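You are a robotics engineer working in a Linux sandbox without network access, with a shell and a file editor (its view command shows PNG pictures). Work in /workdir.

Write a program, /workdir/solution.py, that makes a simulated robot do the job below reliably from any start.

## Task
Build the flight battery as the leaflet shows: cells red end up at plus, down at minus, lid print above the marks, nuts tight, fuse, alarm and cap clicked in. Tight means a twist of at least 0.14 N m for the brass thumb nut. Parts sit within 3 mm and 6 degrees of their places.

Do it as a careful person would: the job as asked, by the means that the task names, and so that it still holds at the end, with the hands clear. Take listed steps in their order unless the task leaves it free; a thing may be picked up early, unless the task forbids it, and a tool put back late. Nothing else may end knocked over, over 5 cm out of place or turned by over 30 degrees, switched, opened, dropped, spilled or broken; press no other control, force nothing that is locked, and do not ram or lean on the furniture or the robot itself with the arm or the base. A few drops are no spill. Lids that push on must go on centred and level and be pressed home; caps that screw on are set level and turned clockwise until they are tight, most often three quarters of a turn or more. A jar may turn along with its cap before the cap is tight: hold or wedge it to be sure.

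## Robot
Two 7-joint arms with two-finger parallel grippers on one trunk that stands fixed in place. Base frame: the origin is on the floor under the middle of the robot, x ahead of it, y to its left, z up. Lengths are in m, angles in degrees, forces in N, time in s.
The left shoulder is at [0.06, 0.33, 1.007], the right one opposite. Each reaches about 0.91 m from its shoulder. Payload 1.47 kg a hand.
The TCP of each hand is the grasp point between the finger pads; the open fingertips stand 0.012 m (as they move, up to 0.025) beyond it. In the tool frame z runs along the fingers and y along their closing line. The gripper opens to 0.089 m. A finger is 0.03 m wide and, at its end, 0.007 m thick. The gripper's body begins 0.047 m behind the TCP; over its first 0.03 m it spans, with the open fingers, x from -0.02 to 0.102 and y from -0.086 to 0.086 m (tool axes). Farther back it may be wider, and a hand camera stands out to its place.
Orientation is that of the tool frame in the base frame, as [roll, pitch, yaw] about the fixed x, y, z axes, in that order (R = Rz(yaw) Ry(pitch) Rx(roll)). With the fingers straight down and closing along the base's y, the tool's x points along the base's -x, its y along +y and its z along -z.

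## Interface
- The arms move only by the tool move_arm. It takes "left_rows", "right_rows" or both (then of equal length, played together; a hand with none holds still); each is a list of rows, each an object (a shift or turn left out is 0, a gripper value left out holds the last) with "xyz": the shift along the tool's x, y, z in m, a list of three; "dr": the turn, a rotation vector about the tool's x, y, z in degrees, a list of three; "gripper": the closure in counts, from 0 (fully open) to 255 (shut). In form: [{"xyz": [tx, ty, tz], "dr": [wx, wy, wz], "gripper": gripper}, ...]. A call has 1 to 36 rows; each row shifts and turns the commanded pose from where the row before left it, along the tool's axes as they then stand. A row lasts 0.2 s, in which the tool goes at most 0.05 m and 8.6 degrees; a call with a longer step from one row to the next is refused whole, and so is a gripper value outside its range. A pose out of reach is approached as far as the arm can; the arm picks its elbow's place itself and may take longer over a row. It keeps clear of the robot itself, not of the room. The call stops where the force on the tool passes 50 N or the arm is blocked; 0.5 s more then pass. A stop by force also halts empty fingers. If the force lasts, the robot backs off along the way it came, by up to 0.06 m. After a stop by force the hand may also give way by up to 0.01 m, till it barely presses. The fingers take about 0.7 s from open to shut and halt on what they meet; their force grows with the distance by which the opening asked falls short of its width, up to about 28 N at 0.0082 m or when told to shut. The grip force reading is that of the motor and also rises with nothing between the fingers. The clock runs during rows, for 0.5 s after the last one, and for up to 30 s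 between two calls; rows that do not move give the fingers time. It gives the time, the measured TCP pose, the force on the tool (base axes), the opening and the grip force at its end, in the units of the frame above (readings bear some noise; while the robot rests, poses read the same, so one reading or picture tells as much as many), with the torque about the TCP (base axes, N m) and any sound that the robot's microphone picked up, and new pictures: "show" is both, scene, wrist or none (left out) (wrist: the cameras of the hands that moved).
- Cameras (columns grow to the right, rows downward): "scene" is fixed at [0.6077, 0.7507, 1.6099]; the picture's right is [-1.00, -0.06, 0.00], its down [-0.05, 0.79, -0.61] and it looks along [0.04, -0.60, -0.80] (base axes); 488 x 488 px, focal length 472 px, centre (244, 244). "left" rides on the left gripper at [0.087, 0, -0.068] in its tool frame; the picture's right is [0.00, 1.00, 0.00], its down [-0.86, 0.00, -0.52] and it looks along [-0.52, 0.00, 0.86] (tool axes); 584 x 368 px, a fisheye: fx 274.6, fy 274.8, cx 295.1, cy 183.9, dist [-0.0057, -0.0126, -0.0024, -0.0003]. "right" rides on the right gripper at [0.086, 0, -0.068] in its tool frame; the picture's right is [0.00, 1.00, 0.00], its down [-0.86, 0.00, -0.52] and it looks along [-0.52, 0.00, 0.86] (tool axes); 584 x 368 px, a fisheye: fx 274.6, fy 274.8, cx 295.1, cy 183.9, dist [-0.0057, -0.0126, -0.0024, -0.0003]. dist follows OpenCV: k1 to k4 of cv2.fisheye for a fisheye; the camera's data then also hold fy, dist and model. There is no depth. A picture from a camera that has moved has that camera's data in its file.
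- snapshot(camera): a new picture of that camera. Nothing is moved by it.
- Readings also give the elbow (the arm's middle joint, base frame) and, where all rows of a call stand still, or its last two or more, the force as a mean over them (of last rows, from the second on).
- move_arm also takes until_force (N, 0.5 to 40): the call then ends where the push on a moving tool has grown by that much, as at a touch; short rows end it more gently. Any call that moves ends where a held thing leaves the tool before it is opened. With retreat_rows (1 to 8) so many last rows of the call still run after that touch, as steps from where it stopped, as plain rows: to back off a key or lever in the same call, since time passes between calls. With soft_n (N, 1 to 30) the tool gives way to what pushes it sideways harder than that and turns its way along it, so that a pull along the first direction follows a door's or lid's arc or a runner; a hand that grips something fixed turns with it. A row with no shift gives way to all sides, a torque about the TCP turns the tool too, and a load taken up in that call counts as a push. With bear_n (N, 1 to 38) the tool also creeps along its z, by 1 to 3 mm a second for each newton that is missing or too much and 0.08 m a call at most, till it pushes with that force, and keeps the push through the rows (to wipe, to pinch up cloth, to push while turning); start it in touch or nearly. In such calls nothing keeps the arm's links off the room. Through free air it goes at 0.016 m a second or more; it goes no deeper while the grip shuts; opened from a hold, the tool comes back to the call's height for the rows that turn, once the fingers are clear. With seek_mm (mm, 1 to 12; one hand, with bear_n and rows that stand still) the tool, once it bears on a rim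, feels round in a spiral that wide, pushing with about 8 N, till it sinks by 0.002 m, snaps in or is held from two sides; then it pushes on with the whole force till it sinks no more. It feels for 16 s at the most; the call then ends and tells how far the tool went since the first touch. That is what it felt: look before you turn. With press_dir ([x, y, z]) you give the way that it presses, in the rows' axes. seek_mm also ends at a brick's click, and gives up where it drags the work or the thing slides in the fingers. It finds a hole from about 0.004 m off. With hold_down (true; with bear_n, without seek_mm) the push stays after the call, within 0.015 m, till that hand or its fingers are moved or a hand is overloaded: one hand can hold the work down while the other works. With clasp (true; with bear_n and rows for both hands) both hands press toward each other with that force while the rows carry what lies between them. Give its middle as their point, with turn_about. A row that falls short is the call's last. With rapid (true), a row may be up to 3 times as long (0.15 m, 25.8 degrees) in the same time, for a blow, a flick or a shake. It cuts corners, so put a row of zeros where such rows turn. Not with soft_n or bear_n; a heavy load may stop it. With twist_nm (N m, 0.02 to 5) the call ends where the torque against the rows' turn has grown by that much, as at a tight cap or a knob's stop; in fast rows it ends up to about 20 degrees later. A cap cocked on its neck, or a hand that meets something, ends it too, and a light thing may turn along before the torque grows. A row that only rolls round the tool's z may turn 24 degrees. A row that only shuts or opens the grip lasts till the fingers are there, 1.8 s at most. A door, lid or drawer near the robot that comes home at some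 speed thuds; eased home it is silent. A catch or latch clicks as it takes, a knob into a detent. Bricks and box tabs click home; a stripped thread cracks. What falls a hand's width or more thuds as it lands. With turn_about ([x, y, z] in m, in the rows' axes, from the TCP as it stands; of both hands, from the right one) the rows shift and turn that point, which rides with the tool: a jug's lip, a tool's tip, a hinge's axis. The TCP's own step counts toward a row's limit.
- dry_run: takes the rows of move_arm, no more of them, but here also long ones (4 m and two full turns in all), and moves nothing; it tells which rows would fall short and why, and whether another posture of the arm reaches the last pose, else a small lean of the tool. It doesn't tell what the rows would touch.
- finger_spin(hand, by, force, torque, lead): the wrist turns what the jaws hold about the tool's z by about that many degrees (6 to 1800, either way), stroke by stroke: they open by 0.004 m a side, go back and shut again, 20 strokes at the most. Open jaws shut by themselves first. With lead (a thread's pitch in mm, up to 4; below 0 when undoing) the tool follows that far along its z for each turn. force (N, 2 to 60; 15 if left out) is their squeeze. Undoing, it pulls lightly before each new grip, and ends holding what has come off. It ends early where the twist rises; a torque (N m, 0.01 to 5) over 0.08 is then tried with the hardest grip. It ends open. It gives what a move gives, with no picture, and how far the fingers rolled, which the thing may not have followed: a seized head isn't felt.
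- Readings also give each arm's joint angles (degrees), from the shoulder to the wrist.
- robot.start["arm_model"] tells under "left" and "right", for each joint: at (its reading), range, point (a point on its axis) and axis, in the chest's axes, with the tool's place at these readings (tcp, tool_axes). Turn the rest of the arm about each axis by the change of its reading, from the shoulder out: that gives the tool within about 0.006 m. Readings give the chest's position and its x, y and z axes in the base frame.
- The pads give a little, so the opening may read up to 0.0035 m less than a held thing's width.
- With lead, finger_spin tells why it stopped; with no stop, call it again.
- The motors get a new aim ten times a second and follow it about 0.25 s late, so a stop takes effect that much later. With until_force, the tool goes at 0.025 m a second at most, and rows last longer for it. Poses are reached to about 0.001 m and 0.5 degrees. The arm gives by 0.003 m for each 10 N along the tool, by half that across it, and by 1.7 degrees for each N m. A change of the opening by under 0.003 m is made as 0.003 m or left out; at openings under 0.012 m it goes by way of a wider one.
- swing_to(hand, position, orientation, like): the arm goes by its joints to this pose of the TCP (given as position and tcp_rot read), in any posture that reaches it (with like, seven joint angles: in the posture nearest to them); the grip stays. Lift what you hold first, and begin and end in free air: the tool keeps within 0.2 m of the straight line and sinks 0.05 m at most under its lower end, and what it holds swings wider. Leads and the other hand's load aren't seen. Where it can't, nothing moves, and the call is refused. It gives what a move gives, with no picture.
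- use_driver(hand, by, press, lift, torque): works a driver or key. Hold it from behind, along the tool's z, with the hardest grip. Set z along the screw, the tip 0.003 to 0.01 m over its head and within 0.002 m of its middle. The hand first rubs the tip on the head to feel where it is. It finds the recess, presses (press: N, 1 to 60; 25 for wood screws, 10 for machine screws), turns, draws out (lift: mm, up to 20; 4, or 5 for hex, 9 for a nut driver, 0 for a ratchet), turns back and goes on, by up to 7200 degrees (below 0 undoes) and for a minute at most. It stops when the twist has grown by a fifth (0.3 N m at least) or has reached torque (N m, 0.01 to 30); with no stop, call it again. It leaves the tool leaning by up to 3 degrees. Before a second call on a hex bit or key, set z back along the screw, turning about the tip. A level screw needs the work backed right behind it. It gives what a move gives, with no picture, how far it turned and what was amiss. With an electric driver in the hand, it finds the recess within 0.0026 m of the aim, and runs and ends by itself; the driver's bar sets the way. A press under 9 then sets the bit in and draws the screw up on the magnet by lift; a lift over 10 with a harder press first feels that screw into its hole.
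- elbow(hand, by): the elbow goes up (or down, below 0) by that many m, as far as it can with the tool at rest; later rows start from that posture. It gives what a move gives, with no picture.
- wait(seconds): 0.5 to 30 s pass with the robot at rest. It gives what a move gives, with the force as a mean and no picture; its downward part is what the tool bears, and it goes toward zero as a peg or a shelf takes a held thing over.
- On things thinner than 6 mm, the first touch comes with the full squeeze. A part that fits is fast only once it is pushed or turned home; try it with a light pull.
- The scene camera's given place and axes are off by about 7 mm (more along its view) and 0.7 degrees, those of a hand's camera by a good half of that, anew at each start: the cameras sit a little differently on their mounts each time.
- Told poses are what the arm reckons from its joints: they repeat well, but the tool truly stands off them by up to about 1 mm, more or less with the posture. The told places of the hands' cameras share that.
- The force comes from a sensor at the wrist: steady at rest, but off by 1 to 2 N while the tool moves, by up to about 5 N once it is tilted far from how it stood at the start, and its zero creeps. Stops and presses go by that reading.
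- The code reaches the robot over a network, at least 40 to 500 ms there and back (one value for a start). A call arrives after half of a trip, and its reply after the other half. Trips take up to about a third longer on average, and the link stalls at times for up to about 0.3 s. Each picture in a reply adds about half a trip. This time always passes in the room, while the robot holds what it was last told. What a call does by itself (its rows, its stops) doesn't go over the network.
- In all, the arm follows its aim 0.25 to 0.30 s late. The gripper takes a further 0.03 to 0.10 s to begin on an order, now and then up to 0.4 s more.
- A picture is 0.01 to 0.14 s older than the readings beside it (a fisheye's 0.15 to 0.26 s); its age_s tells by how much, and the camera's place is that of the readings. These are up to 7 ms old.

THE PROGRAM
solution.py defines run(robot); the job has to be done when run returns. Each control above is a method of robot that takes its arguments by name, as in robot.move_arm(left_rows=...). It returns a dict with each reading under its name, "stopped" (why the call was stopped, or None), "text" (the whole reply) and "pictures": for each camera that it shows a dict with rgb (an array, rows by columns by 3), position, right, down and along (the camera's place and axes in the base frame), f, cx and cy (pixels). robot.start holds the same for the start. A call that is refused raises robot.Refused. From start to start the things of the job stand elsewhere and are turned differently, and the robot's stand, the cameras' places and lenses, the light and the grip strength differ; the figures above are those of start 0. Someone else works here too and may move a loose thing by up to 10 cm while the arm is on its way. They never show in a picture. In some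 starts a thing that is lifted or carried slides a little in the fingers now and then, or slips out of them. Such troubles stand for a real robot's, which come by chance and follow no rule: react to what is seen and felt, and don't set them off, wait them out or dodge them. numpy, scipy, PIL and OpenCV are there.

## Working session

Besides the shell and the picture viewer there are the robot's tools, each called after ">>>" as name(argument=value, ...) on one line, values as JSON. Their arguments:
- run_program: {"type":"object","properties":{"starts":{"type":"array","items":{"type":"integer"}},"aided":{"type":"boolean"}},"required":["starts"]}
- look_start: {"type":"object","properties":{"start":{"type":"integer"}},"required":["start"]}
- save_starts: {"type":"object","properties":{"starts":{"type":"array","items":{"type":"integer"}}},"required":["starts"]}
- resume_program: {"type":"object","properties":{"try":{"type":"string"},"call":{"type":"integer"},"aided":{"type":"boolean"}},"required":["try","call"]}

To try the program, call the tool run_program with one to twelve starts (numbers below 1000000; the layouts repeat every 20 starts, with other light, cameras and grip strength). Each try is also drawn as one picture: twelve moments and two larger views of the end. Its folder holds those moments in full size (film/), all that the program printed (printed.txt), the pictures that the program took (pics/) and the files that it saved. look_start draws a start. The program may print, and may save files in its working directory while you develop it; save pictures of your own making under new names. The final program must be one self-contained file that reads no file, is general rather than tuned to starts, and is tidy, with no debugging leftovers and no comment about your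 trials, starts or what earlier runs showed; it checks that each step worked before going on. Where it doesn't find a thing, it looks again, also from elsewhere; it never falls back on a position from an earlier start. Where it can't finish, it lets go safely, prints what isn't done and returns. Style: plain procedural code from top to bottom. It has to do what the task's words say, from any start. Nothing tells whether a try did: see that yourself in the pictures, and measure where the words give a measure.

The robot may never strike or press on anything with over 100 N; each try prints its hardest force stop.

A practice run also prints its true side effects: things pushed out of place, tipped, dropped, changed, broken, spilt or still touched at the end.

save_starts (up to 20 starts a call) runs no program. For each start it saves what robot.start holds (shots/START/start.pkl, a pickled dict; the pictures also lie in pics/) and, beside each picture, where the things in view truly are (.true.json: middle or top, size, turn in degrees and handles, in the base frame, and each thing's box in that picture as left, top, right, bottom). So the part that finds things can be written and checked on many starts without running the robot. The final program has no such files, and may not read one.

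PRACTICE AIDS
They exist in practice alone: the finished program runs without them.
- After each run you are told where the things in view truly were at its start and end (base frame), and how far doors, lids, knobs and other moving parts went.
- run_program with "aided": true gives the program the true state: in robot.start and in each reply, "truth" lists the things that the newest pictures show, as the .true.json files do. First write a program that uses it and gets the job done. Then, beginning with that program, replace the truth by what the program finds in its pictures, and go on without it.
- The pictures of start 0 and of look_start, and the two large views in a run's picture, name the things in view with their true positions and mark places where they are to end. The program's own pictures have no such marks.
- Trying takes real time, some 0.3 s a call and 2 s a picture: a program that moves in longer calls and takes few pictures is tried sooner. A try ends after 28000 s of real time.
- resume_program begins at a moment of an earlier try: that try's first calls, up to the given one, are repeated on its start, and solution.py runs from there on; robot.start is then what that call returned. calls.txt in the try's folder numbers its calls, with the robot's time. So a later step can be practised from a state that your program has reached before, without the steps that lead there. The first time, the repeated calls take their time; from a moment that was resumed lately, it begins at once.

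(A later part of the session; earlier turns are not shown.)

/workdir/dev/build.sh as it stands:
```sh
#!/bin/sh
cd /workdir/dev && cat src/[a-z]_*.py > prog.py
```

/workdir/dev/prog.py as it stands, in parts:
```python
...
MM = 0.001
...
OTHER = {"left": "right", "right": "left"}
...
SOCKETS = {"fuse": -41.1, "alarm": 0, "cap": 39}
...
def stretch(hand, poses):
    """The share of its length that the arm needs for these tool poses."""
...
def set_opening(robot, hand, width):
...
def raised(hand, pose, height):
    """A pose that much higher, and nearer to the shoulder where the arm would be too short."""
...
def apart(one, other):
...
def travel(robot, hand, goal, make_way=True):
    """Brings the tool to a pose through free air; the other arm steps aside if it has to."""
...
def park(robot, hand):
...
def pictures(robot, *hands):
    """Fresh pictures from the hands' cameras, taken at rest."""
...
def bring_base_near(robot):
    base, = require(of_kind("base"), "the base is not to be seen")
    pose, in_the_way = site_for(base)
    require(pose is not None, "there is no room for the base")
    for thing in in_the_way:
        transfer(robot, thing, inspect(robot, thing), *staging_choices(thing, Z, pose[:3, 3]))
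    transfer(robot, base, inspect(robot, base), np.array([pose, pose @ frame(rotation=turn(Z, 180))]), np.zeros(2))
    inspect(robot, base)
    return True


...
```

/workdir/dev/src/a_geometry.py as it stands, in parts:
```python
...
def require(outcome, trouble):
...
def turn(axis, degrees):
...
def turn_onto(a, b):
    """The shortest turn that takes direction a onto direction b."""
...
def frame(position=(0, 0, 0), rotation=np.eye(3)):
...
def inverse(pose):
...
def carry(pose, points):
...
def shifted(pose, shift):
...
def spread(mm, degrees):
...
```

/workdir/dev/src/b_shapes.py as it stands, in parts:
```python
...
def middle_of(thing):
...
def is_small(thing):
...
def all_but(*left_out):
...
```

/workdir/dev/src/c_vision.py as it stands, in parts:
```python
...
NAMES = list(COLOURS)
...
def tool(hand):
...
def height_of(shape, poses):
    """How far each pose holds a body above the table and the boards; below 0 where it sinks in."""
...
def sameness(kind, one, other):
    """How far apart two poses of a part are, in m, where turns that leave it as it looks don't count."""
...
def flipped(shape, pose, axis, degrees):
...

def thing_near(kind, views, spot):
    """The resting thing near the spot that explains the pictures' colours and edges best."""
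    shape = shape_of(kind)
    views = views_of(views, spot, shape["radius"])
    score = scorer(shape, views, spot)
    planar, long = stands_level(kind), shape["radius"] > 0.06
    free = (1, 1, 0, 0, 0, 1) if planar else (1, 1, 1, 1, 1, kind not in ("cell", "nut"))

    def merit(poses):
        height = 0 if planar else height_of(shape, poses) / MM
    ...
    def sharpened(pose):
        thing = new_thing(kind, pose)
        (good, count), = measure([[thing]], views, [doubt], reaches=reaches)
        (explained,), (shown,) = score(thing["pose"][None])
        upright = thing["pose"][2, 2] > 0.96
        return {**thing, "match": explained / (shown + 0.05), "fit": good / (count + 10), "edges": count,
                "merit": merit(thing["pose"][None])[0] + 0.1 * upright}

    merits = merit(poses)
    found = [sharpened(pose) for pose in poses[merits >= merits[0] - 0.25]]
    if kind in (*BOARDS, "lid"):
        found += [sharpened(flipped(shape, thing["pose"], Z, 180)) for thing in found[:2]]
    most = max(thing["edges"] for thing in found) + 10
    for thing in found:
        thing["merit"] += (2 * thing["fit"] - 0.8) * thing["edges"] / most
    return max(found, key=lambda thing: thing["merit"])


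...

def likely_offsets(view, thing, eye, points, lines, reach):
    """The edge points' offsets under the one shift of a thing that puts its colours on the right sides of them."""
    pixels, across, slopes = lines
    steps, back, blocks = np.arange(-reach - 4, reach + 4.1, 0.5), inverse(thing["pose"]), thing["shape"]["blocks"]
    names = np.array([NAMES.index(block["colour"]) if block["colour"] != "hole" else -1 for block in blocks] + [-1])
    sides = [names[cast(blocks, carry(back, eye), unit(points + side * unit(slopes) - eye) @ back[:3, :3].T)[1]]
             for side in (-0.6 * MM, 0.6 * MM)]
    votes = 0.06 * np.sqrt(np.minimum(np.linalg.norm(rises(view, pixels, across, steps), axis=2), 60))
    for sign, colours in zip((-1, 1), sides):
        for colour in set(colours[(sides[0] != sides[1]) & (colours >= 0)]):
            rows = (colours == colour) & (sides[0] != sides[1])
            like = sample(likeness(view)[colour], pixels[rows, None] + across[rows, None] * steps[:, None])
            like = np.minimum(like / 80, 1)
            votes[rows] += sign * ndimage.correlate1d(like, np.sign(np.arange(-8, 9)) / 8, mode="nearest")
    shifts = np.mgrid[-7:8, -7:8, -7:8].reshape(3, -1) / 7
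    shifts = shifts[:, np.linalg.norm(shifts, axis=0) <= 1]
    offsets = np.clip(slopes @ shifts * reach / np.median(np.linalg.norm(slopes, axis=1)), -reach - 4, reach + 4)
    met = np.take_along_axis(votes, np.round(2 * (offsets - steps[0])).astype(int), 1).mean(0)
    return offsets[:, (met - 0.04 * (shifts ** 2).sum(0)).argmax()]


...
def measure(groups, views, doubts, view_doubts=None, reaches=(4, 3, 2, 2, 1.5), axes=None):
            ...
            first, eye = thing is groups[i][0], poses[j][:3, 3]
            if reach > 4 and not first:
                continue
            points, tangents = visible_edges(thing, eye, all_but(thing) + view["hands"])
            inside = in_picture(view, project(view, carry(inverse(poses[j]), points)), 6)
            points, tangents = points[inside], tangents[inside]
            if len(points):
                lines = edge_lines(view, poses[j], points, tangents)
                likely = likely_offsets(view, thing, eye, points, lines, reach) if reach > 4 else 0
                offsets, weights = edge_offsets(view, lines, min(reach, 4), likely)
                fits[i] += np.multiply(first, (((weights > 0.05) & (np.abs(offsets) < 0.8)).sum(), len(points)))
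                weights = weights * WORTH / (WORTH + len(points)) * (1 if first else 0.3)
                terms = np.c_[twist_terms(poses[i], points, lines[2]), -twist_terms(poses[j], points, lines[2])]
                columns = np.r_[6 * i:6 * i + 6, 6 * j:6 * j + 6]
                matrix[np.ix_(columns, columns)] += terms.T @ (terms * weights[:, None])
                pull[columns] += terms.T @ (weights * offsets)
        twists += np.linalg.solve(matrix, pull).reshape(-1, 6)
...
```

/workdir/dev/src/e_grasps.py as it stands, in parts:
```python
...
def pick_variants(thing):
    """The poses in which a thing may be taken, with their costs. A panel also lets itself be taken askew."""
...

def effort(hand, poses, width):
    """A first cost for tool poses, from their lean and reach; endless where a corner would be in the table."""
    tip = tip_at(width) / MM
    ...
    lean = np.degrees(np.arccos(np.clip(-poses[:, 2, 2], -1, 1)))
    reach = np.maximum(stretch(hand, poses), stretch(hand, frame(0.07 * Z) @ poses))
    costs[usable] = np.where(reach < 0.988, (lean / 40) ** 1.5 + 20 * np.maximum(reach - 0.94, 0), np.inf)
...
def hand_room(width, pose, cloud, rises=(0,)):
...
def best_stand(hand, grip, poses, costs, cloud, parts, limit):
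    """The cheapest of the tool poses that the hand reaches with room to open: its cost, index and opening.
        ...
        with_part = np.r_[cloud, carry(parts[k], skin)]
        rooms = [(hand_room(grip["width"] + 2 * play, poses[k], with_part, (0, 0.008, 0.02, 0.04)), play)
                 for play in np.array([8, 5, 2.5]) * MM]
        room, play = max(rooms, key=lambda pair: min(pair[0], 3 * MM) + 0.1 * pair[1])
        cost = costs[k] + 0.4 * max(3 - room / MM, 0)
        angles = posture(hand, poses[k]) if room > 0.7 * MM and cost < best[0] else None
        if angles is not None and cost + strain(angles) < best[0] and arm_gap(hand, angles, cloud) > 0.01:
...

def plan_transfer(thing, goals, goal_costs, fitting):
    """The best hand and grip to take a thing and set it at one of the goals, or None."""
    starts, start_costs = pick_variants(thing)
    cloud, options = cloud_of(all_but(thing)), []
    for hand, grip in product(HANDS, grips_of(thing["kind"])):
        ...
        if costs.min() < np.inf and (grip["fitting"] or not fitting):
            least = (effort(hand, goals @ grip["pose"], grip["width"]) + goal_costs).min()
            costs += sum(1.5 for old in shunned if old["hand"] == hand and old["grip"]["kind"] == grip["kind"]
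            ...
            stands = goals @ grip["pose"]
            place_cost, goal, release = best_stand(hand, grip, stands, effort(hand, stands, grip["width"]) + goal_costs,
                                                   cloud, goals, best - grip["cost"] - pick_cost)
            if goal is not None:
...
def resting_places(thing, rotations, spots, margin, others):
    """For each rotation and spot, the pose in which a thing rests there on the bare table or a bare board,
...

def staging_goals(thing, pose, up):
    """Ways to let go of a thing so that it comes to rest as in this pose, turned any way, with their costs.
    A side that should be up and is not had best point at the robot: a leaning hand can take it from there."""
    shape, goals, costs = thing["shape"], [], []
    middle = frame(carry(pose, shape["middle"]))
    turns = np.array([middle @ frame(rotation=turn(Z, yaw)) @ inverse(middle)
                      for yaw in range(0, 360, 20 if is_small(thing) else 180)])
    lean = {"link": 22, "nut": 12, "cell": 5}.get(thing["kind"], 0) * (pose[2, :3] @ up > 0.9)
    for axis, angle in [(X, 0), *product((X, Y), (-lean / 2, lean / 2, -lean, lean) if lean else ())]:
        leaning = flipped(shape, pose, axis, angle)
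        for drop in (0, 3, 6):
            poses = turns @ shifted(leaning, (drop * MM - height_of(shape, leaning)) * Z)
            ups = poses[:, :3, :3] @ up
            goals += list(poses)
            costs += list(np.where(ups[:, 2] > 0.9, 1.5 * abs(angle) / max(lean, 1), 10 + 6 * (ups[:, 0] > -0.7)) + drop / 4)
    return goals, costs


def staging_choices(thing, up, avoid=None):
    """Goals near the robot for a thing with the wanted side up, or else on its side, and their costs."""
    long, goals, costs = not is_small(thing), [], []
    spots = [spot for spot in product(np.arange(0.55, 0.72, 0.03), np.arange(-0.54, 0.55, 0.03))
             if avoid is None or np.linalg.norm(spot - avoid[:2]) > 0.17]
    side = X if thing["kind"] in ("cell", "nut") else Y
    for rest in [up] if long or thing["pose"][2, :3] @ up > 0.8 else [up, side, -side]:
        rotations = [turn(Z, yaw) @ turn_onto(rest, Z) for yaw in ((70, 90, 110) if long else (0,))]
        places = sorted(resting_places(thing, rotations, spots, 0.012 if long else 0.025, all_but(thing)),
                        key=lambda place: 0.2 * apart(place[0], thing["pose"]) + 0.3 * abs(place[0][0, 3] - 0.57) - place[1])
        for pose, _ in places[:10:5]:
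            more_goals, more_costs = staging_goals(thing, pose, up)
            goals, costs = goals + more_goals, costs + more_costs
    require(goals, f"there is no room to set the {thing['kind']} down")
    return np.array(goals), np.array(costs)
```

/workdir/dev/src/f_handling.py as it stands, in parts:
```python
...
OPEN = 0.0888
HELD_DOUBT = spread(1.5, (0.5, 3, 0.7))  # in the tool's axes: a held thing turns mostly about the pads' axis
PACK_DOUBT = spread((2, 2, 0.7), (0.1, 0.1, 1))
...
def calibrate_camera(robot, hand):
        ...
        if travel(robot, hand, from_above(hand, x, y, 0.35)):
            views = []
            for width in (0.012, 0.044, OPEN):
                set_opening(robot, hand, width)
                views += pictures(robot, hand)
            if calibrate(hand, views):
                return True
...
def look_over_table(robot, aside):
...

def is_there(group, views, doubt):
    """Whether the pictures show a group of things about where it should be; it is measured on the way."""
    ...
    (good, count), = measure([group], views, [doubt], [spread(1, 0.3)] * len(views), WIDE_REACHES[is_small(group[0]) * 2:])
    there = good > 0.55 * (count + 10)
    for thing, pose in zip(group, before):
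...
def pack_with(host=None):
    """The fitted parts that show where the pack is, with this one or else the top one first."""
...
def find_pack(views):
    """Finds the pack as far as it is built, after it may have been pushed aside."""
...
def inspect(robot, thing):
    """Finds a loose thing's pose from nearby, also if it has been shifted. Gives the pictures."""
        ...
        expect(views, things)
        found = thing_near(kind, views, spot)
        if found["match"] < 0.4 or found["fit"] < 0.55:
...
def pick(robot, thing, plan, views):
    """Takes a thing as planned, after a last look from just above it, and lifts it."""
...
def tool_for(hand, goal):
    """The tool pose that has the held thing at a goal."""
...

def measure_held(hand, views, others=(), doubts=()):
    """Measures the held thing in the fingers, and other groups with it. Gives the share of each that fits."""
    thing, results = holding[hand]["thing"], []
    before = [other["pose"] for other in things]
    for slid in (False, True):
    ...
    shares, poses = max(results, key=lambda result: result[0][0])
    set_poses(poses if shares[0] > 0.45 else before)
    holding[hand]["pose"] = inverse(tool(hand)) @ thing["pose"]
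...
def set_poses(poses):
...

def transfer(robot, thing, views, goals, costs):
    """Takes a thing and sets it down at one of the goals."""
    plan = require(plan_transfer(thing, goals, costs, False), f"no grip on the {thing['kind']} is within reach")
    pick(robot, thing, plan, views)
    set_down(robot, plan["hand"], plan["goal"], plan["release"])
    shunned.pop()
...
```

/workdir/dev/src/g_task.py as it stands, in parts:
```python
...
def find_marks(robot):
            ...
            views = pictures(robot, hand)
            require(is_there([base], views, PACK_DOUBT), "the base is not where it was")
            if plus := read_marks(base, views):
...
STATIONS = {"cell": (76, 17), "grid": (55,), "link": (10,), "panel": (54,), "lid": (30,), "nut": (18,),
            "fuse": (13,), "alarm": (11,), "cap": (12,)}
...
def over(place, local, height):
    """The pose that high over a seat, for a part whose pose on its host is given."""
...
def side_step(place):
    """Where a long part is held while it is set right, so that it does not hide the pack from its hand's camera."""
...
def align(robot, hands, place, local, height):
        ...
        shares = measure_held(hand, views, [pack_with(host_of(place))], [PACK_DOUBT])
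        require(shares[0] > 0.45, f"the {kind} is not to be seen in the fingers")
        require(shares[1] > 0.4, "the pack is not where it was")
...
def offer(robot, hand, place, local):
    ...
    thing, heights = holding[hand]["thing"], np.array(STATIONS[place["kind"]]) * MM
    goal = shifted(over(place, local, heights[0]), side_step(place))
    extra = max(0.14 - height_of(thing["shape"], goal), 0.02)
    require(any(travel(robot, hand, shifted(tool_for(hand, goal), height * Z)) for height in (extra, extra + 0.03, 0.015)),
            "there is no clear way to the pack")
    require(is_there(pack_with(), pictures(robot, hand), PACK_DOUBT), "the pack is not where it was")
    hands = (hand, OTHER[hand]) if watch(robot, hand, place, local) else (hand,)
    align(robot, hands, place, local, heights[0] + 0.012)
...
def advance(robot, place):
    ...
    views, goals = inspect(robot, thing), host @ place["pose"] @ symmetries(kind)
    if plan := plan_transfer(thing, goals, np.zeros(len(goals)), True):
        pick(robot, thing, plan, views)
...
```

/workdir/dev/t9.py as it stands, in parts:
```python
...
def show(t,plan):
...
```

```bash
cd /workdir/dev; cp -r src src_020; python3 - <<'E'
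import re
def sub(f,a,b,n=1):
    s=open('src/'+f).read(); assert s.count(a)==n,(f,a,s.count(a)); open('src/'+f,'w').write(s.replace(a,b))
# anisotropic shifts
sub('c_vision.py','''def likely_offsets(view, thing, eye, points, lines, reach):
    """The edge points' offsets under the one shift of a thing that puts its colours on the right sides of them."""''',
'''def likely_offsets(view, thing, eye, points, lines, reach, ways):
    """The edge points' offsets under the one shift of a thing that puts its colours on the right sides of them.
    The ways are the three directions of that shift, each as long as it is free."""''')
sub('c_vision.py','''names = np.array([NAMES.index(block["colour"]) if block["colour"] != "hole" else -1 for block in blocks] + [-1])''',
'''names = np.array([-1 if block["colour"] in ("hole", "steel") else NAMES.index(block["colour"]) for block in blocks] + [-1])''')
sub('c_vision.py','''    offsets = np.clip(slopes @ shifts * reach /''','''    offsets = np.clip(slopes @ ways @ shifts * reach /''')
sub('c_vision.py','''                likely = likely_offsets(view, thing, eye, points, lines, reach) if reach > 4 else 0''',
'''                ways = origins[i][:3, :3] * doubts[i][:3] / doubts[i][:3].max()
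                likely = likely_offsets(view, thing, eye, points, lines, reach, ways) if reach > 4 else 0''')
# known pose and settled pose as candidates
sub('c_vision.py','''def thing_near(kind, views, spot):
    """The resting thing near the spot that explains the pictures' colours and edges best."""''',
'''def settled(shape, pose):
    """The pose turned onto its nearest face and let down onto what is under it."""
    down = np.eye(3)[np.abs(pose[2, :3]).argmax()]
    middle = frame(carry(pose, shape["middle"]))
    pose = middle @ frame(rotation=turn_onto(pose[:3, :3] @ down * np.sign(pose[2, :3] @ down), Z)) @ inverse(middle) @ pose
    return shifted(pose, -height_of(shape, shifted(pose, 0.01 * Z)) * Z + 0.01 * Z)


def thing_near(kind, views, spot, guesses=()):
    """The resting thing near the spot that explains the pictures' colours and edges best."""''')
sub('c_vision.py','''    found = [sharpened(pose) for pose in poses[merits >= merits[0] - 0.25]]
''','''    guesses = [*guesses, settled(shape, poses[0])] if long and not planar else guesses
    found = [sharpened(pose) for pose in [*poses[merits >= merits[0] - 0.25], *guesses]]
''')
sub('f_handling.py','found = thing_near(kind, views, spot)','found = thing_near(kind, views, spot, [thing["pose"]])')
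# held pose centred between the pads
sub('f_handling.py','HELD_DOUBT = spread(1.5, (0.5, 3, 0.7))  # in the tool\'s axes: a held thing turns mostly about the pads\' axis',
 'HELD_DOUBT = spread((1.5, 0.25, 1.5), (0.5, 3, 0.7))  # in the tool\'s axes: a held thing slides and turns along the pads')
sub('f_handling.py','''def measure_held(hand, views, others=(), doubts=()):
    """Measures the held thing in the fingers, and other groups with it. Gives the share of each that fits."""
    thing, results = holding[hand]["thing"], []
''','''def centred(pose, grip):
    """The nearest pose in the tool frame that has the grip's pinch square and midway between the pads."""
    axis = pose[:3, :3] @ grip["axis"]
    rotation = turn_onto(axis, np.sign(axis[1]) * Y) @ pose[:3, :3]
    return frame(carry(pose, grip["spot"]) * (1, 0, 1) - rotation @ grip["spot"], rotation)


def measure_held(hand, views, others=(), doubts=()):
    """Measures the held thing in the fingers, and other groups with it. Gives the share of each that fits."""
    thing, results = holding[hand]["thing"], []
    thing["pose"] = tool(hand) @ centred(holding[hand]["pose"], holding[hand]["grip"])
''')
sub('f_handling.py','set_poses(poses if shares[0] > 0.45 else before)','set_poses(poses if shares[0] > 0.3 else before)')
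sub('g_task.py','require(shares[0] > 0.45, f"the {kind} is not to be seen','require(shares[0] > 0.3, f"the {kind} is not to be seen')
# opening: leave side room
sub('e_grasps.py','''        rooms = [(hand_room(grip["width"] + 2 * play, poses[k], with_part, (0, 0.008, 0.02, 0.04)), play)
                 for play in np.array([8, 5, 2.5]) * MM]
        room, play = max(rooms, key=lambda pair: min(pair[0], 3 * MM) + 0.1 * pair[1])
        cost = costs[k] + 0.4 * max(3 - room / MM, 0)
''','''        plays = np.array([2.5, 5, 8, 11]) * MM
        rooms = np.array([hand_room(grip["width"] + 2 * play, poses[k], with_part, (0, 0.008, 0.02, 0.04)) for play in plays])
        rooms = np.minimum(rooms[:-1], 3 * MM) * np.where(rooms[1:] > 0.5 * MM, 1, 0.5)
        room, play = max(zip(rooms, plays), key=lambda pair: pair[0] + 0.1 * pair[1])
        cost = costs[k] + 0.4 * (3 - room / MM)
''')
sub('e_grasps.py','if room > 0.7 * MM and cost < best[0] else None','if room > 0.5 * MM and cost < best[0] else None')
# reach of the way in
sub('e_grasps.py','''def effort(hand, poses, width):
    """A first cost for tool poses, from their lean and reach; endless where a corner would be in the table."""''',
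'''def effort(hand, poses, width, approach=0.07 * Z):
    """A first cost for tool poses, from their lean and reach, also at the start of the approach to them.
    It is endless where a corner would be in the table."""''')
sub('e_grasps.py','stretch(hand, frame(0.07 * Z) @ poses))','stretch(hand, frame(approach) @ poses))')
sub('e_grasps.py','''def plan_transfer(thing, goals, goal_costs, fitting):
    """The best hand and grip to take a thing and set it at one of the goals, or None."""
    starts, start_costs = pick_variants(thing)
''','''def plan_transfer(thing, goals, goal_costs, way_in=None):
    """The best hand and grip to take a thing and set it at one of the goals, or None. A part that is to be
    fitted there has a way in, and needs a grip that is good for that."""
    starts, start_costs = pick_variants(thing)
    fitting, approach = way_in is not None, 0.07 * Z if way_in is None else way_in
''')
sub('e_grasps.py','least = (effort(hand, goals @ grip["pose"], grip["width"]) + goal_costs).min()','least = (effort(hand, goals @ grip["pose"], grip["width"], approach) + goal_costs).min()')
sub('e_grasps.py','''            place_cost, goal, release = best_stand(hand, grip, stands, effort(hand, stands, grip["width"]) + goal_costs,
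                                                   cloud, goals, best - grip["cost"] - pick_cost)''',
'''            costs = effort(hand, stands, grip["width"], approach) + goal_costs
            place_cost, goal, release = best_stand(hand, grip, stands, costs, cloud, goals, best - grip["cost"] - pick_cost)''')
sub('f_handling.py','plan_transfer(thing, goals, costs, False)','plan_transfer(thing, goals, costs)')
sub('g_task.py','''    if plan := plan_transfer(thing, goals, np.zeros(len(goals)), True):''',
'''    way_in = side_step(place) + (STATIONS[kind][0] + 25) * MM * Z
    if plan := plan_transfer(thing, goals, np.zeros(len(goals)), way_in):''')
E
grep -n "staging_choices" src/*.py
```

```text
src/e_grasps.py:177:def staging_choices(thing, up, avoid=None):
src/f_handling.py:286:    goals, costs = staging_choices(thing, thing.get("up", Z))
src/g_task.py:60:        transfer(robot, thing, inspect(robot, thing), *staging_choices(thing, Z, pose[:3, 3]))
src/g_task.py:334:    transfer(robot, thing, views, *staging_choices(thing, up))
```

```bash
cd /workdir/dev; python3 - <<'E'
def sub(f,a,b,n=1):
    s=open('src/'+f).read(); assert s.count(a)==n,(f,a,s.count(a)); open('src/'+f,'w').write(s.replace(a,b))
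s=open('src/e_grasps.py').read(); i=s.index('def staging_goals')
s=s[:i]+'''def staging_goals(thing, pose, up):
    """Ways to let go of a thing so that it comes to rest as in this pose, turned any way, with their costs.
    A side that should be up and is not had best point at the robot: a leaning hand can take it from there.
    A plug does not stay upright."""
    shape, goals, costs = thing["shape"], [], []
    middle = frame(carry(pose, shape["middle"]))
    turns = np.array([middle @ frame(rotation=turn(Z, yaw)) @ inverse(middle)
                      for yaw in range(0, 360, 20 if is_small(thing) else 180)])
    lean = {"link": 22, "nut": 12, "cell": 5}.get(thing["kind"], 0) * (pose[2, :3] @ up > 0.9)
    for axis, angle in [(X, 0), *product((X, Y), (-lean / 2, lean / 2, -lean, lean) if lean else ())]:
        leaning = flipped(shape, pose, axis, angle)
        upright_cost = 20 if thing["kind"] in SOCKETS else 1.5 * abs(angle) / max(lean, 1)
        for drop in (0, 3, 6):
            poses = turns @ shifted(leaning, (drop * MM - height_of(shape, leaning)) * Z)
            ups = poses[:, :3, :3] @ up
            goals += list(poses)
            costs += list(np.where(ups[:, 2] > 0.9, upright_cost, 10 + 6 * (ups[:, 0] > -0.7)) + drop / 4)
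    return goals, np.array(costs)


def staging_choices(thing, up, target, keep_off=0.0):
    """Goals for a thing with the wanted side up, or else on its side, at a few free places in front of the robot,
    and their costs. Places with room beside the target are best."""
    long, goals, costs = not is_small(thing), [], []
    spots = [spot for spot in product(np.arange(0.55, 0.75, 0.03), np.arange(-0.54, 0.55, 0.03))
             if np.linalg.norm(spot - target[:2]) > keep_off]
    side = X if thing["kind"] in ("cell", "nut") else Y
    stays_up = long or (thing["pose"][2, :3] @ up > 0.8 and thing["kind"] not in SOCKETS)

    def price(pose, room):
        return (4 * abs(pose[1, 3] - target[1]) + 5 * abs(pose[0, 3] - 0.57) + 25 * (0.07 - room)
                + 3 * (apart(pose, thing["pose"]) < 0.05))

    for rest in [up] if stays_up else [up, side, -side]:
        rotations = [turn(Z, yaw) @ turn_onto(rest, Z) for yaw in ((50, 70, 90, 110, 130) if long else (0,))]
        places, kept = resting_places(thing, rotations, spots, 0.012 if long else 0.025, all_but(thing)), []
        for pose, room in sorted(places, key=lambda place: price(*place)):
            if len(kept) < 5 and all(apart(pose, other) > 0.13 for other in kept):
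                kept.append(pose)
                more_goals, more_costs = staging_goals(thing, pose, up)
                goals, costs = goals + more_goals, np.r_[costs, more_costs + price(pose, room)]
    require(goals, f"there is no room to set the {thing['kind']} down")
    return np.array(goals), costs
'''
open('src/e_grasps.py','w').write(s)
sub('f_handling.py','staging_choices(thing, thing.get("up", Z))','staging_choices(thing, thing.get("up", Z), middle_of(thing))')
sub('g_task.py','staging_choices(thing, Z, pose[:3, 3])','staging_choices(thing, Z, pose[:3, 3], 0.17)')
sub('g_task.py','staging_choices(thing, up))','staging_choices(thing, up, goals[0][:3, 3]))')
sub('f_handling.py','''    views = []
    for hand in HANDS:
        park(robot, OTHER[hand])
        set_opening(robot, hand, OPEN)
        for x, y, heading''','''    views = []
    for hand in (hand for hand in HANDS if hand not in holding):
        park(robot, OTHER[hand])
        set_opening(robot, hand, OPEN)
        for x, y, heading''')
sub('f_handling.py','def is_there(group, views, doubt):','def is_there(group, views, doubt, least=0.55):')
sub('f_handling.py','there = good > 0.55 * (count + 10)','there = good > least * (count + 10)')
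sub('g_task.py','require(is_there([base], views, PACK_DOUBT), "the base is not','require(is_there([base], views, PACK_DOUBT, 0.42), "the base is not')
sub('g_task.py','''    goal = shifted(over(place, local, heights[0]), side_step(place))
    extra = max(0.14 - height_of(thing["shape"], goal), 0.02)
    require(any(travel(robot, hand, shifted(tool_for(hand, goal), height * Z)) for height in (extra, extra + 0.03, 0.015)),
            "there is no clear way to the pack")
    require(is_there(pack_with(), pictures(robot, hand), PACK_DOUBT), "the pack is not where it was")
''','''    for again in (False, True):
        goal = shifted(over(place, local, heights[0]), side_step(place))
        extra = max(0.14 - height_of(thing["shape"], goal), 0.02)
        require(any(travel(robot, hand, raised(hand, tool_for(hand, goal), height)) for height in (extra, extra + 0.03, 0.015)),
                "there is no clear way to the pack")
        if again or is_there(pack_with(), pictures(robot, hand), PACK_DOUBT):
            break
        find_pack(look_over_table(robot, 0))
''')
E
./build.sh; grep -h "measure#[0-9]* pick" ../runs/020*/log.txt | awk '{print $5,$6}' | awk -F'[ /]' 'NR%2==1 || 1 {printf "%s %.2f %d\n",$1,$2/$3,$3}' | sort -k2 -n | head -24 | tr '\n' ';'; echo; grep -h "measure#[0-9]* sits" ../runs/020*/log.txt | awk '{print $5,$6}' | awk -F'[ /]' '{printf "%s %.2f %d\n",$1,$2/$3,$3}' | sort -k2 -n | head -24 | tr '\n' ';'; cat t9.py
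```

```text
grid 0.36 2364;grid 0.36 603;grid 0.39 536;grid 0.49 528;grid 0.51 607;grid 0.61 480;cell 0.62 799;cell 0.62 810;cell 0.64 803;cell 0.66 813;grid 0.66 2173;cell 0.67 276;grid 0.67 498;grid 0.67 557;cell 0.68 277;cell 0.68 818;grid 0.68 566;cell 0.69 244;cell 0.69 267;grid 0.69 2288;grid 0.69 541;grid 0.70 2217;cell 0.71 814;cell 0.71 819;
nut 0.62 271;panel 0.62 287;nut 0.63 267;nut 0.63 271;nut 0.65 129;cell 0.66 350;link 0.66 307;nut 0.66 128;nut 0.66 129;nut 0.66 268;nut 0.67 129;cell 0.69 351;cell 0.69 402;link 0.70 291;link 0.70 307;nut 0.71 128;cell 0.72 349;cell 0.72 403;nut 0.72 128;panel 0.72 274;link 0.73 290;nut 0.73 266;nut 0.73 267;cell 0.74 402;# offline planning test
from off import *
S0=pickle.load(open('/workdir/shots/0/start.pkl','rb'))
def load_things(n):
    things[:]=[new_thing(k,p) for k,p in pickle.load(open('cache/things%d.pkl'%n,'rb'))]
    readings.update({k:v for k,v in S0.items() if k!='pictures'})
def lean(p): return angle_between(-p[:3,2],Z)
def show(t,plan):
    if not plan: return 'NONE'
    g=plan['grip']; return '%s c%.1f %s lean %d>%d open %d/%d'%(plan['hand'][0],plan['cost'],'XYZ'[g['axis'].argmax()],lean(t['pose']@plan['pick']),lean(plan['goal']@g['pose']),(plan['opening']-g['width'])*500+.5,(plan['release']-g['width'])*500+.5)
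if __name__=='__main__':
  for n in eval(sys.argv[1]):
    load_things(n); base=of_kind('base')[0]; out=[]; T0=time.time()
    pose,way=site_for(base)
    for t in way:
        plan=plan_staging(t,Z,pose[:3,3]); out.append('clear %s %s'%(t['kind'],show(t,plan))); t['pose']=plan['goal'] if plan else frame()
    plan=plan_transfer(base,np.array([pose, pose @ frame(rotation=turn(Z, 180))]),np.zeros(2),False)
    out.append('base %s yaw %d %s'%(pose[:2,3].round(2),np.degrees(np.arctan2(pose[1,0],pose[0,0])),show(base,plan))); base['pose']=plan['goal'] if plan else pose; base['fitted']=None
    for place in seats_of([1,0,1,0,1,0]):
        kind,up=place['kind'],place['pose'][2,:3]; t0=time.time()
        loose=[t for t in of_kind(kind) if 'fitted' not in t]
        t=min(loose,key=lambda thing: angle_between(thing["pose"][2, :3], up) / 100 + middle_of(thing)[0])
        goals = host_of(place)["pose"] @ place["pose"] @ symmetries(kind)
        s='%s(%.2f,%.2f,%d)'%(kind,*middle_of(t)[:2],angle_between(t['pose'][2,:3],up)); bad=False
        for k in range(4):
            plan=plan_transfer(t,goals,np.zeros(len(goals)),True)
            if plan: s+=' '+show(t,plan); break
            bad=True
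            plan=plan_staging(t,up); s+=' STAGE '+show(t,plan)
            if not plan: break
            r=plan['goal'][2,:3]; rest=max((X,Y,Z,-X,-Y,-Z),key=lambda a:a@r)
            t['pose']=plan['goal']@frame(rotation=turn_onto(rest,r)); t['pose']=shifted(t['pose'],-height_of(t['shape'],t['pose'])*Z)
        if not plan or plan['cost']>7 or (bad and kind not in('lid','grid')) or time.time()-t0>10: out.append(s+' %.0fs'%(time.time()-t0))
        t['pose']=goals[0]; t['fitted']=place
    print(n,'%.0fs'%(time.time()-T0),'\n   '.join(out),flush=True)
```

```bash
cd /workdir/dev; python3 - <<'E'
s=open('t9.py').read()
s=s.replace("plan=plan_staging(t,Z,pose[:3,3]);","plan=plan_transfer(t,*staging_choices(t,Z,pose[:3,3],0.17));").replace("np.zeros(2),False)","np.zeros(2))")
s=s.replace("plan=plan_transfer(t,goals,np.zeros(len(goals)),True)","plan=plan_transfer(t,goals,np.zeros(len(goals)),side_step(place)+(STATIONS[kind][0]+25)*MM*Z)")
s=s.replace("plan=plan_staging(t,up); s+=' STAGE '+show(t,plan)","plan=plan_transfer(t,*staging_choices(t,up,goals[0][:3,3])); s+=' STAGE '+show(t,plan)+(' @%s'%plan['goal'][:2,3].round(2) if plan else '')")
s=s.replace("(bad and kind not in('lid','grid'))","bad")
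open('t9.py','w').write(s)
E
(timeout 560 python3 t9.py "range(0,20,2)" > /tmp/p0.txt 2>&1 &) ; timeout 560 python3 t9.py "range(1,20,2)" > /tmp/p1.txt 2>&1; sleep 5; cat /tmp/p0.txt /tmp/p1.txt | cut -c1-200
```

```text
0 52s base [0.61 0.  ] yaw 89 l c0.8 Y lean 0>0 open 8/8
   lid(0.86,-0.31,4) STAGE r c7.3 X lean 26>30 open 3/3 @[ 0.73 -0.  ] STAGE r c4.1 Y lean 30>29 open 8/8 @[ 0.73 -0.06] r c1.9 Y lean 6>6 open 8/8 3s
   nut(0.55,-0.42,104) STAGE r c12.8 Y lean 14>12 open 3/8 @[ 0.59 -0.48] STAGE r c6.2 Y lean 60>18 open 8/8 @[ 0.7  -0.09] r c0.2 Y lean 0>0 open 8/8 7s
   fuse(0.65,-0.38,89) r c8.2 X lean 0>89 open 8/8 5s
2 32s base [0.56 0.03] yaw 79 l c0.8 Y lean 0>0 open 8/8
   lid(0.80,-0.25,0) STAGE r c5.9 X lean 18>17 open 3/3 @[0.73 0.03] l c1.5 Y lean 12>12 open 8/8 1s
   nut(0.53,-0.13,5) STAGE l c1.9 Y lean 5>0 open 3/8 @[0.67 0.06] l c0.1 Y lean 0>0 open 8/8 2s
   nut(0.50,-0.25,152) STAGE r c15.1 Y lean 2>60 open 8/8 @[ 0.56 -0.15] STAGE l c7.4 Y lean 61>18 open 3/8 @[0.7  0.12] l c0.1 Y lean 0>0 open 8/8 12s
4 26s base [0.56 0.03] yaw 79 l c1.3 Y lean 0>0 open 8/8
   grid(0.71,-0.28,15) STAGE r c3.7 X lean 21>5 open 8/8 @[0.73 0.  ] l c3.1 Y lean 24>24 open 8/8 2s
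   fuse(0.64,-0.30,90) STAGE r c14.9 Z lean 0>0 open 8/8 @[ 0.74 -0.21] r c5.5 X lean 59>30 open 8/8 5s
   alarm(0.61,-0.10,93) STAGE r c13.4 X lean 8>12 open 5/8 @[ 0.59 -0.42] r c4.5 X lean 60>30 open 8/3 5s
6 29s base [0.59 0.05] yaw 89 l c0.8 Y lean 0>0 open 8/8
   nut(0.55,-0.31,3) STAGE r c1.3 Y lean 3>0 open 8/8 @[ 0.58 -0.15] l c0.9 Y lean 0>0 open 8/8 2s
   nut(0.57,-0.38,44) STAGE r c2.5 Y lean 20>24 open 8/8 @[ 0.58 -0.15] r c0.1 Y lean 0>0 open 8/8 5s
   fuse(0.60,-0.44,90) STAGE r c12.0 X lean 0>0 open 8/8 @[ 0.59 -0.15] l c5.4 X lean 59>30 open 8/8 7s
8 22s base [0.56 0.03] yaw 79 l c0.8 Y lean 0>0 open 8/8
   nut(0.61,-0.07,151) STAGE NONE 4s
   fuse(0.65,-0.29,111) STAGE r c15.0 X lean 13>24 open 8/8 @[ 0.59 -0.33] r c6.4 X lean 0>89 open 8/8 7s
   cap(0.65,-0.16,87) r c8.5 X lean 3>89 open 8/5 1s
10 27s base [0.58 0.  ] yaw 89 l c1.4 Y lean 0>0 open 8/8
   lid(0.77,-0.25,0) STAGE r c5.9 X lean 17>17 open 3/3 @[0.73 0.  ] l c2.2 Y lean 12>12 open 8/8 1s
   fuse(0.63,-0.35,90) r c8.9 X lean 1>89 open 8/8 2s
   alarm(0.65,-0.13,90) STAGE r c14.8 Z lean 5>18 open 8/8 @[ 0.74 -0.15] r c4.5 X lean 60>30 open 8/3 4s
12 37s base [0.59 0.09] yaw 129 l c1.0 Y lean 6>6 open 8/8
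   grid(0.75,-0.13,1) STAGE r c4.8 X lean 22>23 open 8/8 @[0.7  0.12] l c0.1 Y lean 0>0 open 8/8 2s
   lid(0.81,-0.12,0) STAGE r c7.7 X lean 24>23 open 3/3 @[ 0.64 -0.42] STAGE r c2.5 Y lean 0>0 open 8/8 @[ 0.7  -0.36] STAGE r c2.5 Y lean 0>0 open 8/8 @[ 0.64 -0.42] STAGE r c2.5 Y lean 0>0 open 8/8 
   nut(0.51,-0.03,69) STAGE l c3.9 Y lean 9>59 open 8/8 @[0.55 0.03] STAGE r c2.6 Y lean 18>18 open 8/8 @[ 0.58 -0.03] l c0.1 Y lean 0>0 open 8/8 11s
14 33s base [0.58 0.02] yaw 89 r c0.8 Y lean 0>0 open 8/8
   lid(0.84,-0.28,7) STAGE r c7.1 X lean 23>29 open 3/3 @[0.7  0.03] l c0.6 Y lean 6>6 open 8/8 1s
   nut(0.52,-0.21,37) STAGE r c2.0 Y lean 7>29 open 8/8 @[0.58 0.21] l c0.1 Y lean 0>0 open 8/8 4s
   fuse(0.61,-0.29,90) STAGE r c13.7 X lean 0>0 open 5/8 @[ 0.59 -0.42] r c7.1 X lean 0>89 open 8/8 8s
   alarm(0.61,-0.14,89) r c8.4 X lean 11>77 open 3/3 5s
16 28s base [0.59 0.  ] yaw 89 r c0.8 Y lean 0>0 open 8/8
   lid(0.81,-0.33,1) STAGE r c6.0 X lean 19>17 open 3/3 @[0.7 0. ] l c1.0 Y lean 6>6 open 8/8 1s
   nut(0.51,-0.38,89) STAGE r c6.5 Y lean 17>60 open 8/8 @[ 0.58 -0.18] r c0.7 Y lean 0>0 open 8/8 6s
   cap(0.61,-0.33,91) STAGE r c14.3 Z lean 5>12 open 8/8 @[ 0.7  -0.03] r c8.3 X lean 0>89 open 8/3 5s
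18 30s clear link r c1.5 Y lean 5>5 open 8/8
   base [0.59 0.  ] yaw 49 l c0.6 Y lean 6>6 open 8/8
   lid(0.83,-0.27,1) STAGE r c7.0 X lean 25>23 open 3/3 @[0.55 0.15] l c0.1 Y lean 0>0 open 8/8 1s
   nut(0.50,-0.21,178) STAGE l c17.8 Y lean 61>30 open 8/8 @[0.56 0.12] STAGE r c5.9 Y lean 60>18 open 8/8 @[ 0.67 -0.06] r c0.1 Y lean 0>0 open 8/8 6s
   nut(0.60,-0.12,179) STAGE r c24.9 Y lean 60>30 open 8/8 @[0.54 0.12] STAGE r c10.6 Y lean 6>6 open 8/8 @[0.59 0.15] STAGE r c5.7 Y lean 60>18 open 8/8 @[0.55 0.12] l c0.1 Y lean 0>0 open 8/8 8s
1 55s base [0.59 0.02] yaw 89 l c0.8 Y lean 0>0 open 8/8
   grid(0.78,0.01,0) STAGE l c5.6 X lean 17>17 open 8/8 @[ 0.55 -0.24] r c0.1 Y lean 0>0 open 8/8 8s
   lid(0.85,-0.28,2) STAGE r c7.6 X lean 19>17 open 5/5 @[0.67 0.03] STAGE r c6.1 X lean 6>5 open 3/3 @[ 0.55 -0.21] r c0.1 Y lean 0>0 open 8/8 4s
   nut(0.52,-0.07,34) STAGE l c2.9 Y lean 16>29 open 8/8 @[0.7  0.09] l c0.2 Y lean 0>0 open 8/8 5s
   fuse(0.62,-0.32,90) STAGE r c13.4 X lean 0>0 open 3/8 @[ 0.56 -0.18] l c5.4 X lean 59>30 open 8/8 9s
   alarm(0.73,-0.12,98) STAGE r c12.9 X lean 9>18 open 8/8 @[ 0.56 -0.18] r c4.5 X lean 59>30 open 8/3 6s
3 27s clear link r c1.5 Y lean 0>0 open 8/8
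   base [0.56 0.  ] yaw 89 r c1.9 Y lean 11>12 open 8/8
   grid(0.79,-0.36,1) STAGE r c4.1 X lean 10>12 open 8/8 @[ 0.73 -0.  ] l c1.8 Y lean 17>18 open 8/8 2s
   lid(0.85,-0.35,1) STAGE r c6.9 X lean 25>23 open 3/3 @[ 0.73 -0.12] r c0.7 Y lean 0>0 open 8/8 1s
   nut(0.53,-0.26,152) STAGE r c14.1 Y lean 2>60 open 8/8 @[ 0.56 -0.18] STAGE r c6.9 Y lean 12>66 open 3/8 @[ 0.67 -0.09] r c0.1 Y lean 0>0 open 8/8 6s
   cap(0.65,-0.34,83) r c9.5 X lean 15>83 open 5/3 3s
5 34s base [ 0.61 -0.02] yaw 79 r c1.0 Y lean 0>0 open 8/8
   lid(0.90,-0.26,3) STAGE r c6.6 Y lean 38>42 open 8/8 @[0.55 0.21] l c0.4 Y lean 5>6 open 8/8 1s
   nut(0.53,-0.24,150) STAGE r c14.6 Y lean 0>60 open 8/8 @[ 0.56 -0.18] STAGE l c5.8 Y lean 60>18 open 8/8 @[0.55 0.15] l c0.1 Y lean 0>0 open 8/8 6s
   alarm(0.66,-0.12,119) STAGE r c24.0 X lean 36>65 open 8/8 @[0.54 0.15] STAGE r c11.5 X lean 0>0 open 8/8 @[ 0.56 -0.21] l c4.6 X lean 60>30 open 8/3 11s
   cap(0.71,-0.22,88) r c8.0 X lean 1>89 open 8/3 4s
7 39s clear link l c1.7 Y lean 0>0 open 8/8
   base [0.64 0.03] yaw 89 l c0.8 Y lean 0>0 open 8/8
   link(0.55,-0.10,111) STAGE l c15.6 X lean 6>24 open 8/8 @[0.56 0.18] r c9.6 X lean 6>83 open 8/3 6s
   lid(0.82,-0.20,0) STAGE r c6.0 X lean 24>23 open 3/3 @[0.55 0.03] STAGE r c4.6 X lean 0>0 open 3/3 @[0.55 0.09] STAGE r c4.4 X lean 0>0 open 3/3 @[0.55 0.03] STAGE r c4.6 X lean 0>0 open 3/3 @[0.55
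   nut(0.57,-0.31,48) STAGE r c3.0 Y lean 12>35 open 8/8 @[0.55 0.18] l c0.1 Y lean 0>0 open 8/8 3s
   alarm(0.61,-0.11,91) STAGE r c14.0 Z lean 12>12 open 8/3 @[0.56 0.03] r c4.5 X lean 59>30 open 8/3 5s
9 27s base [0.62 0.  ] yaw 89 l c0.8 Y lean 0>0 open 8/8
   link(0.62,-0.43,98) STAGE r c8.9 X lean 62>14 open 8/8 @[0.55 0.15] l c0.4 Y lean 0>0 open 8/8 2s
   nut(0.50,-0.36,44) STAGE r c2.8 Y lean 33>11 open 8/8 @[ 0.73 -0.09] r c1.2 Y lean 0>0 open 8/8 3s
   nut(0.52,-0.05,83) STAGE r c5.2 Y lean 65>11 open 8/8 @[0.55 0.15] l c0.1 Y lean 0>0 open 5/8 4s
   cap(0.61,-0.23,87) r c8.8 X lean 2>89 open 8/3 5s
11 38s clear alarm r c13.4 X lean 15>12 open 8/8
   base [ 0.64 -0.04] yaw 89 l c1.4 Y lean 0>0 open 8/8
   grid(0.77,-0.29,1) STAGE r c4.7 X lean 4>5 open 8/8 @[ 0.55 -0.24] STAGE r c4.1 X lean 0>0 open 8/8 @[ 0.73 -0.27] r c0.6 Y lean 6>6 open 8/8 3s
   lid(0.89,-0.34,1) STAGE r c9.3 X lean 37>36 open 3/3 @[ 0.73 -0.27] r c0.2 Y lean 5>6 open 8/8 1s
   nut(0.51,-0.39,93) STAGE r c7.2 Y lean 21>60 open 8/8 @[ 0.55 -0.21] r c0.1 Y lean 0>0 open 8/8 4s
   fuse(0.62,-0.36,91) STAGE r c15.3 Z lean 1>0 open 8/3 @[0.56 0.  ] r c5.2 X lean 53>36 open 8/8 7s
13 19s base [0.61 0.02] yaw 89 l c0.8 Y lean 0>0 open 8/8
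   lid(0.83,-0.25,1) STAGE r c6.1 X lean 25>23 open 3/3 @[0.73 0.03] l c3.0 Y lean 12>12 open 8/8 1s
   alarm(0.68,-0.16,91) STAGE r c13.8 Z lean 1>0 open 8/3 @[ 0.56 -0.18] r c4.5 X lean 59>30 open 8/3 6s
   cap(0.66,-0.20,90) r c9.6 X lean 2>89 open 3/3 3s
15 30s base [0.59 0.03] yaw 89 r c0.8 Y lean 0>0 open 8/8
   lid(0.79,-0.35,0) STAGE r c6.0 X lean 24>23 open 3/3 @[0.73 0.03] l c2.4 Y lean 12>12 open 8/8 1s
   nut(0.59,-0.11,2) STAGE r c1.9 Y lean 12>11 open 8/8 @[0.55 0.21] l c0.1 Y lean 0>0 open 8/8 2s
17 19s base [0.61 0.  ] yaw 89 r c0.8 Y lean 0>0 open 8/8
   cap(0.60,-0.22,89) r c8.5 X lean 5>84 open 8/3 5s
19 30s base [0.59 0.  ] yaw 89 r c0.8 Y lean 0>0 open 8/8
   lid(0.85,-0.36,0) STAGE r c3.3 Y lean 23>23 open 8/8 @[ 0.7 -0. ] r c1.3 Y lean 6>6 open 8/8 1s
   nut(0.55,-0.19,176) STAGE r c18.8 Y lean 58>30 open 8/8 @[ 0.56 -0.27] STAGE r c5.8 Y lean 18>60 open 8/8 @[ 0.55 -0.18] r c0.1 Y lean 0>0 open 8/8 8s
   fuse(0.66,-0.41,90) r c9.0 X lean 0>90 open 3/8 2s
   alarm(0.65,-0.19,88) r c9.2 X lean 2>89 open 8/3 2s
   cap(0.70,-0.31,89) r c8.6 X lean 0>89 open 8/3 4s
```

```bash
cd /workdir/dev; python3 - <<'E'
def sub(f,a,b,n=1):
    s=open('src/'+f).read(); assert s.count(a)==n,(f,a,s.count(a)); open('src/'+f,'w').write(s.replace(a,b))
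sub('e_grasps.py','if len(kept) < 5 and all(apart(pose, other) > 0.13 for other in kept):','if len(kept) < (14 if long else 5) and all(apart(pose, other) > (0.06 if long else 0.13) for other in kept):')
s=open('src/e_grasps.py').read()
s+='''

def plan_staging(thing, up, goals, way_in):
    """A plan to set a part down such that it can be fitted from there, or failing that, a step nearer to it."""
    stages, costs = staging_choices(thing, up, goals[0][:3, 3])
    before, tried = thing["pose"], []
    while len(tried) < 6 and (plan := plan_transfer(thing, stages, costs)):
        thing["pose"] = settled(thing["shape"], plan["goal"])
        sequel = plan_transfer(thing, goals, np.zeros(len(goals)), way_in)
        thing["pose"] = before
        if sequel:
            return plan
        tried.append(plan)
        costs = np.where([sameness(thing["kind"], stage, plan["goal"]) < 0.02 for stage in stages], np.inf, costs)
        if before[2, :3] @ up < -0.8:
            break
    return tried[0] if tried else None
'''
open('src/e_grasps.py','w').write(s)
sub('f_handling.py','''def transfer(robot, thing, views, goals, costs):
    """Takes a thing and sets it down at one of the goals."""
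    plan = require(plan_transfer(thing, goals, costs), f"no grip on the {thing['kind']} is within reach")
    pick(robot, thing, plan, views)
''','''def transfer(robot, thing, views, plan):
    """Takes a thing and sets it down as planned."""
    pick(robot, thing, require(plan, f"no grip on the {thing['kind']} is within reach"), views)
''')
sub('g_task.py','''        transfer(robot, thing, inspect(robot, thing), *staging_choices(thing, Z, pose[:3, 3], 0.17))
    transfer(robot, base, inspect(robot, base), np.array([pose, pose @ frame(rotation=turn(Z, 180))]), np.zeros(2))
''','''        views = inspect(robot, thing)
        transfer(robot, thing, views, plan_transfer(thing, *staging_choices(thing, Z, pose[:3, 3], 0.17)))
    views, goals = inspect(robot, base), np.array([pose, pose @ frame(rotation=turn(Z, 180))])
    transfer(robot, base, views, plan_transfer(base, goals, np.zeros(2)))
''')
sub('g_task.py','transfer(robot, thing, views, *staging_choices(thing, up, goals[0][:3, 3]))','transfer(robot, thing, views, plan_staging(thing, up, goals, way_in))')
s=open('t9.py').read()
s=s.replace("plan=plan_transfer(t,*staging_choices(t,up,goals[0][:3,3]));","plan=plan_staging(t,up,goals,side_step(place)+(STATIONS[kind][0]+25)*MM*Z);")
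s=s.replace("or bad or time","or s.count('STAGE')>1 or time")
open('t9.py','w').write(s)
E
./build.sh; (timeout 560 python3 t9.py "range(0,20,2)" > /tmp/p0.txt 2>&1 &) ; timeout 560 python3 t9.py "range(1,20,2)" > /tmp/p1.txt 2>&1; sleep 5; cat /tmp/p0.txt /tmp/p1.txt | cut -c1-220 | sed 's/ open [0-9/]*//g'
```

```text
0 74s base [0.61 0.  ] yaw 89 l c0.8 Y lean 0>0
   nut(0.55,-0.42,104) STAGE r c12.8 Y lean 14>12 @[ 0.59 -0.48] STAGE r c6.2 Y lean 60>18 @[ 0.7  -0.09] r c0.2 Y lean 0>0 32s
   fuse(0.65,-0.38,89) r c8.2 X lean 0>89 5s
2 30s base [0.56 0.03] yaw 79 l c0.8 Y lean 0>0
   nut(0.50,-0.25,152) STAGE r c15.1 Y lean 2>60 @[ 0.56 -0.15] STAGE l c7.4 Y lean 61>18 @[0.7  0.12] l c0.1 Y lean 0>0 12s
4 26s base [0.56 0.03] yaw 79 l c1.3 Y lean 0>0
6 31s base [0.59 0.05] yaw 89 l c0.8 Y lean 0>0
8 22s base [0.56 0.03] yaw 79 l c0.8 Y lean 0>0
   nut(0.61,-0.07,151) STAGE NONE 4s
   cap(0.65,-0.16,87) r c8.5 X lean 3>89 1s
10 25s base [0.58 0.  ] yaw 89 l c1.4 Y lean 0>0
   fuse(0.63,-0.35,90) r c8.9 X lean 1>89 2s
12 50s base [0.59 0.09] yaw 129 l c1.0 Y lean 6>6
   nut(0.51,-0.03,69) STAGE l c4.4 Y lean 9>60 @[0.55 0.24] l c0.1 Y lean 0>0 18s
14 36s base [0.58 0.02] yaw 89 r c0.8 Y lean 0>0
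   fuse(0.61,-0.29,90) STAGE r c13.7 X lean 0>0 @[ 0.59 -0.42] r c7.1 X lean 0>89 11s
   alarm(0.61,-0.14,89) r c8.4 X lean 11>77 5s
16 30s base [0.59 0.  ] yaw 89 r c0.8 Y lean 0>0
   cap(0.61,-0.33,91) STAGE r c14.3 Z lean 5>12 @[ 0.7  -0.03] r c8.3 X lean 0>89 7s
1 55s base [0.59 0.02] yaw 89 l c0.8 Y lean 0>0
   fuse(0.62,-0.32,90) STAGE r c13.4 X lean 0>0 @[ 0.56 -0.18] l c5.4 X lean 59>30 11s
3 26s clear link r c1.5 Y lean 0>0
   base [0.56 0.  ] yaw 89 r c1.9 Y lean 11>12
   nut(0.53,-0.26,152) STAGE r c14.1 Y lean 2>60 @[ 0.56 -0.18] STAGE r c6.9 Y lean 12>66 @[ 0.67 -0.09] r c0.1 Y lean 0>0 6s
   cap(0.65,-0.34,83) r c9.5 X lean 15>83 2s
5 38s base [ 0.61 -0.02] yaw 79 r c1.0 Y lean 0>0
   nut(0.53,-0.24,150) STAGE r c14.6 Y lean 0>60 @[ 0.56 -0.18] STAGE l c5.8 Y lean 60>18 @[0.55 0.15] l c0.1 Y lean 0>0 6s
   alarm(0.66,-0.12,119) STAGE r c24.9 X lean 36>66 @[ 0.55 -0.2 ] r c5.1 X lean 60>30 15s
   cap(0.71,-0.22,88) r c8.0 X lean 1>89 4s
7 40s clear link l c1.7 Y lean 0>0
   base [0.64 0.03] yaw 89 l c0.8 Y lean 0>0
   link(0.55,-0.10,111) STAGE l c15.6 X lean 6>24 @[0.56 0.18] r c9.6 X lean 6>83 8s
9 25s base [0.62 0.  ] yaw 89 l c0.8 Y lean 0>0
   cap(0.61,-0.23,87) r c8.8 X lean 2>89 4s
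11 41s clear alarm r c13.4 X lean 15>12
   base [ 0.64 -0.04] yaw 89 l c1.4 Y lean 0>0
13 22s base [0.61 0.02] yaw 89 l c0.8 Y lean 0>0
   cap(0.66,-0.20,90) r c9.6 X lean 2>89 3s
15 30s base [0.59 0.03] yaw 89 r c0.8 Y lean 0>0
17 17s base [0.61 0.  ] yaw 89 r c0.8 Y lean 0>0
   cap(0.60,-0.22,89) r c8.5 X lean 5>84 5s
19 29s base [0.59 0.  ] yaw 89 r c0.8 Y lean 0>0
   nut(0.55,-0.19,176) STAGE r c18.8 Y lean 58>30 @[ 0.56 -0.27] STAGE r c5.8 Y lean 18>60 @[ 0.55 -0.18] r c0.1 Y lean 0>0 8s
   fuse(0.66,-0.41,90) r c9.0 X lean 0>90 2s
   alarm(0.65,-0.19,88) r c9.2 X lean 2>89 2s
   cap(0.70,-0.31,89) r c8.6 X lean 0>89 4s
```

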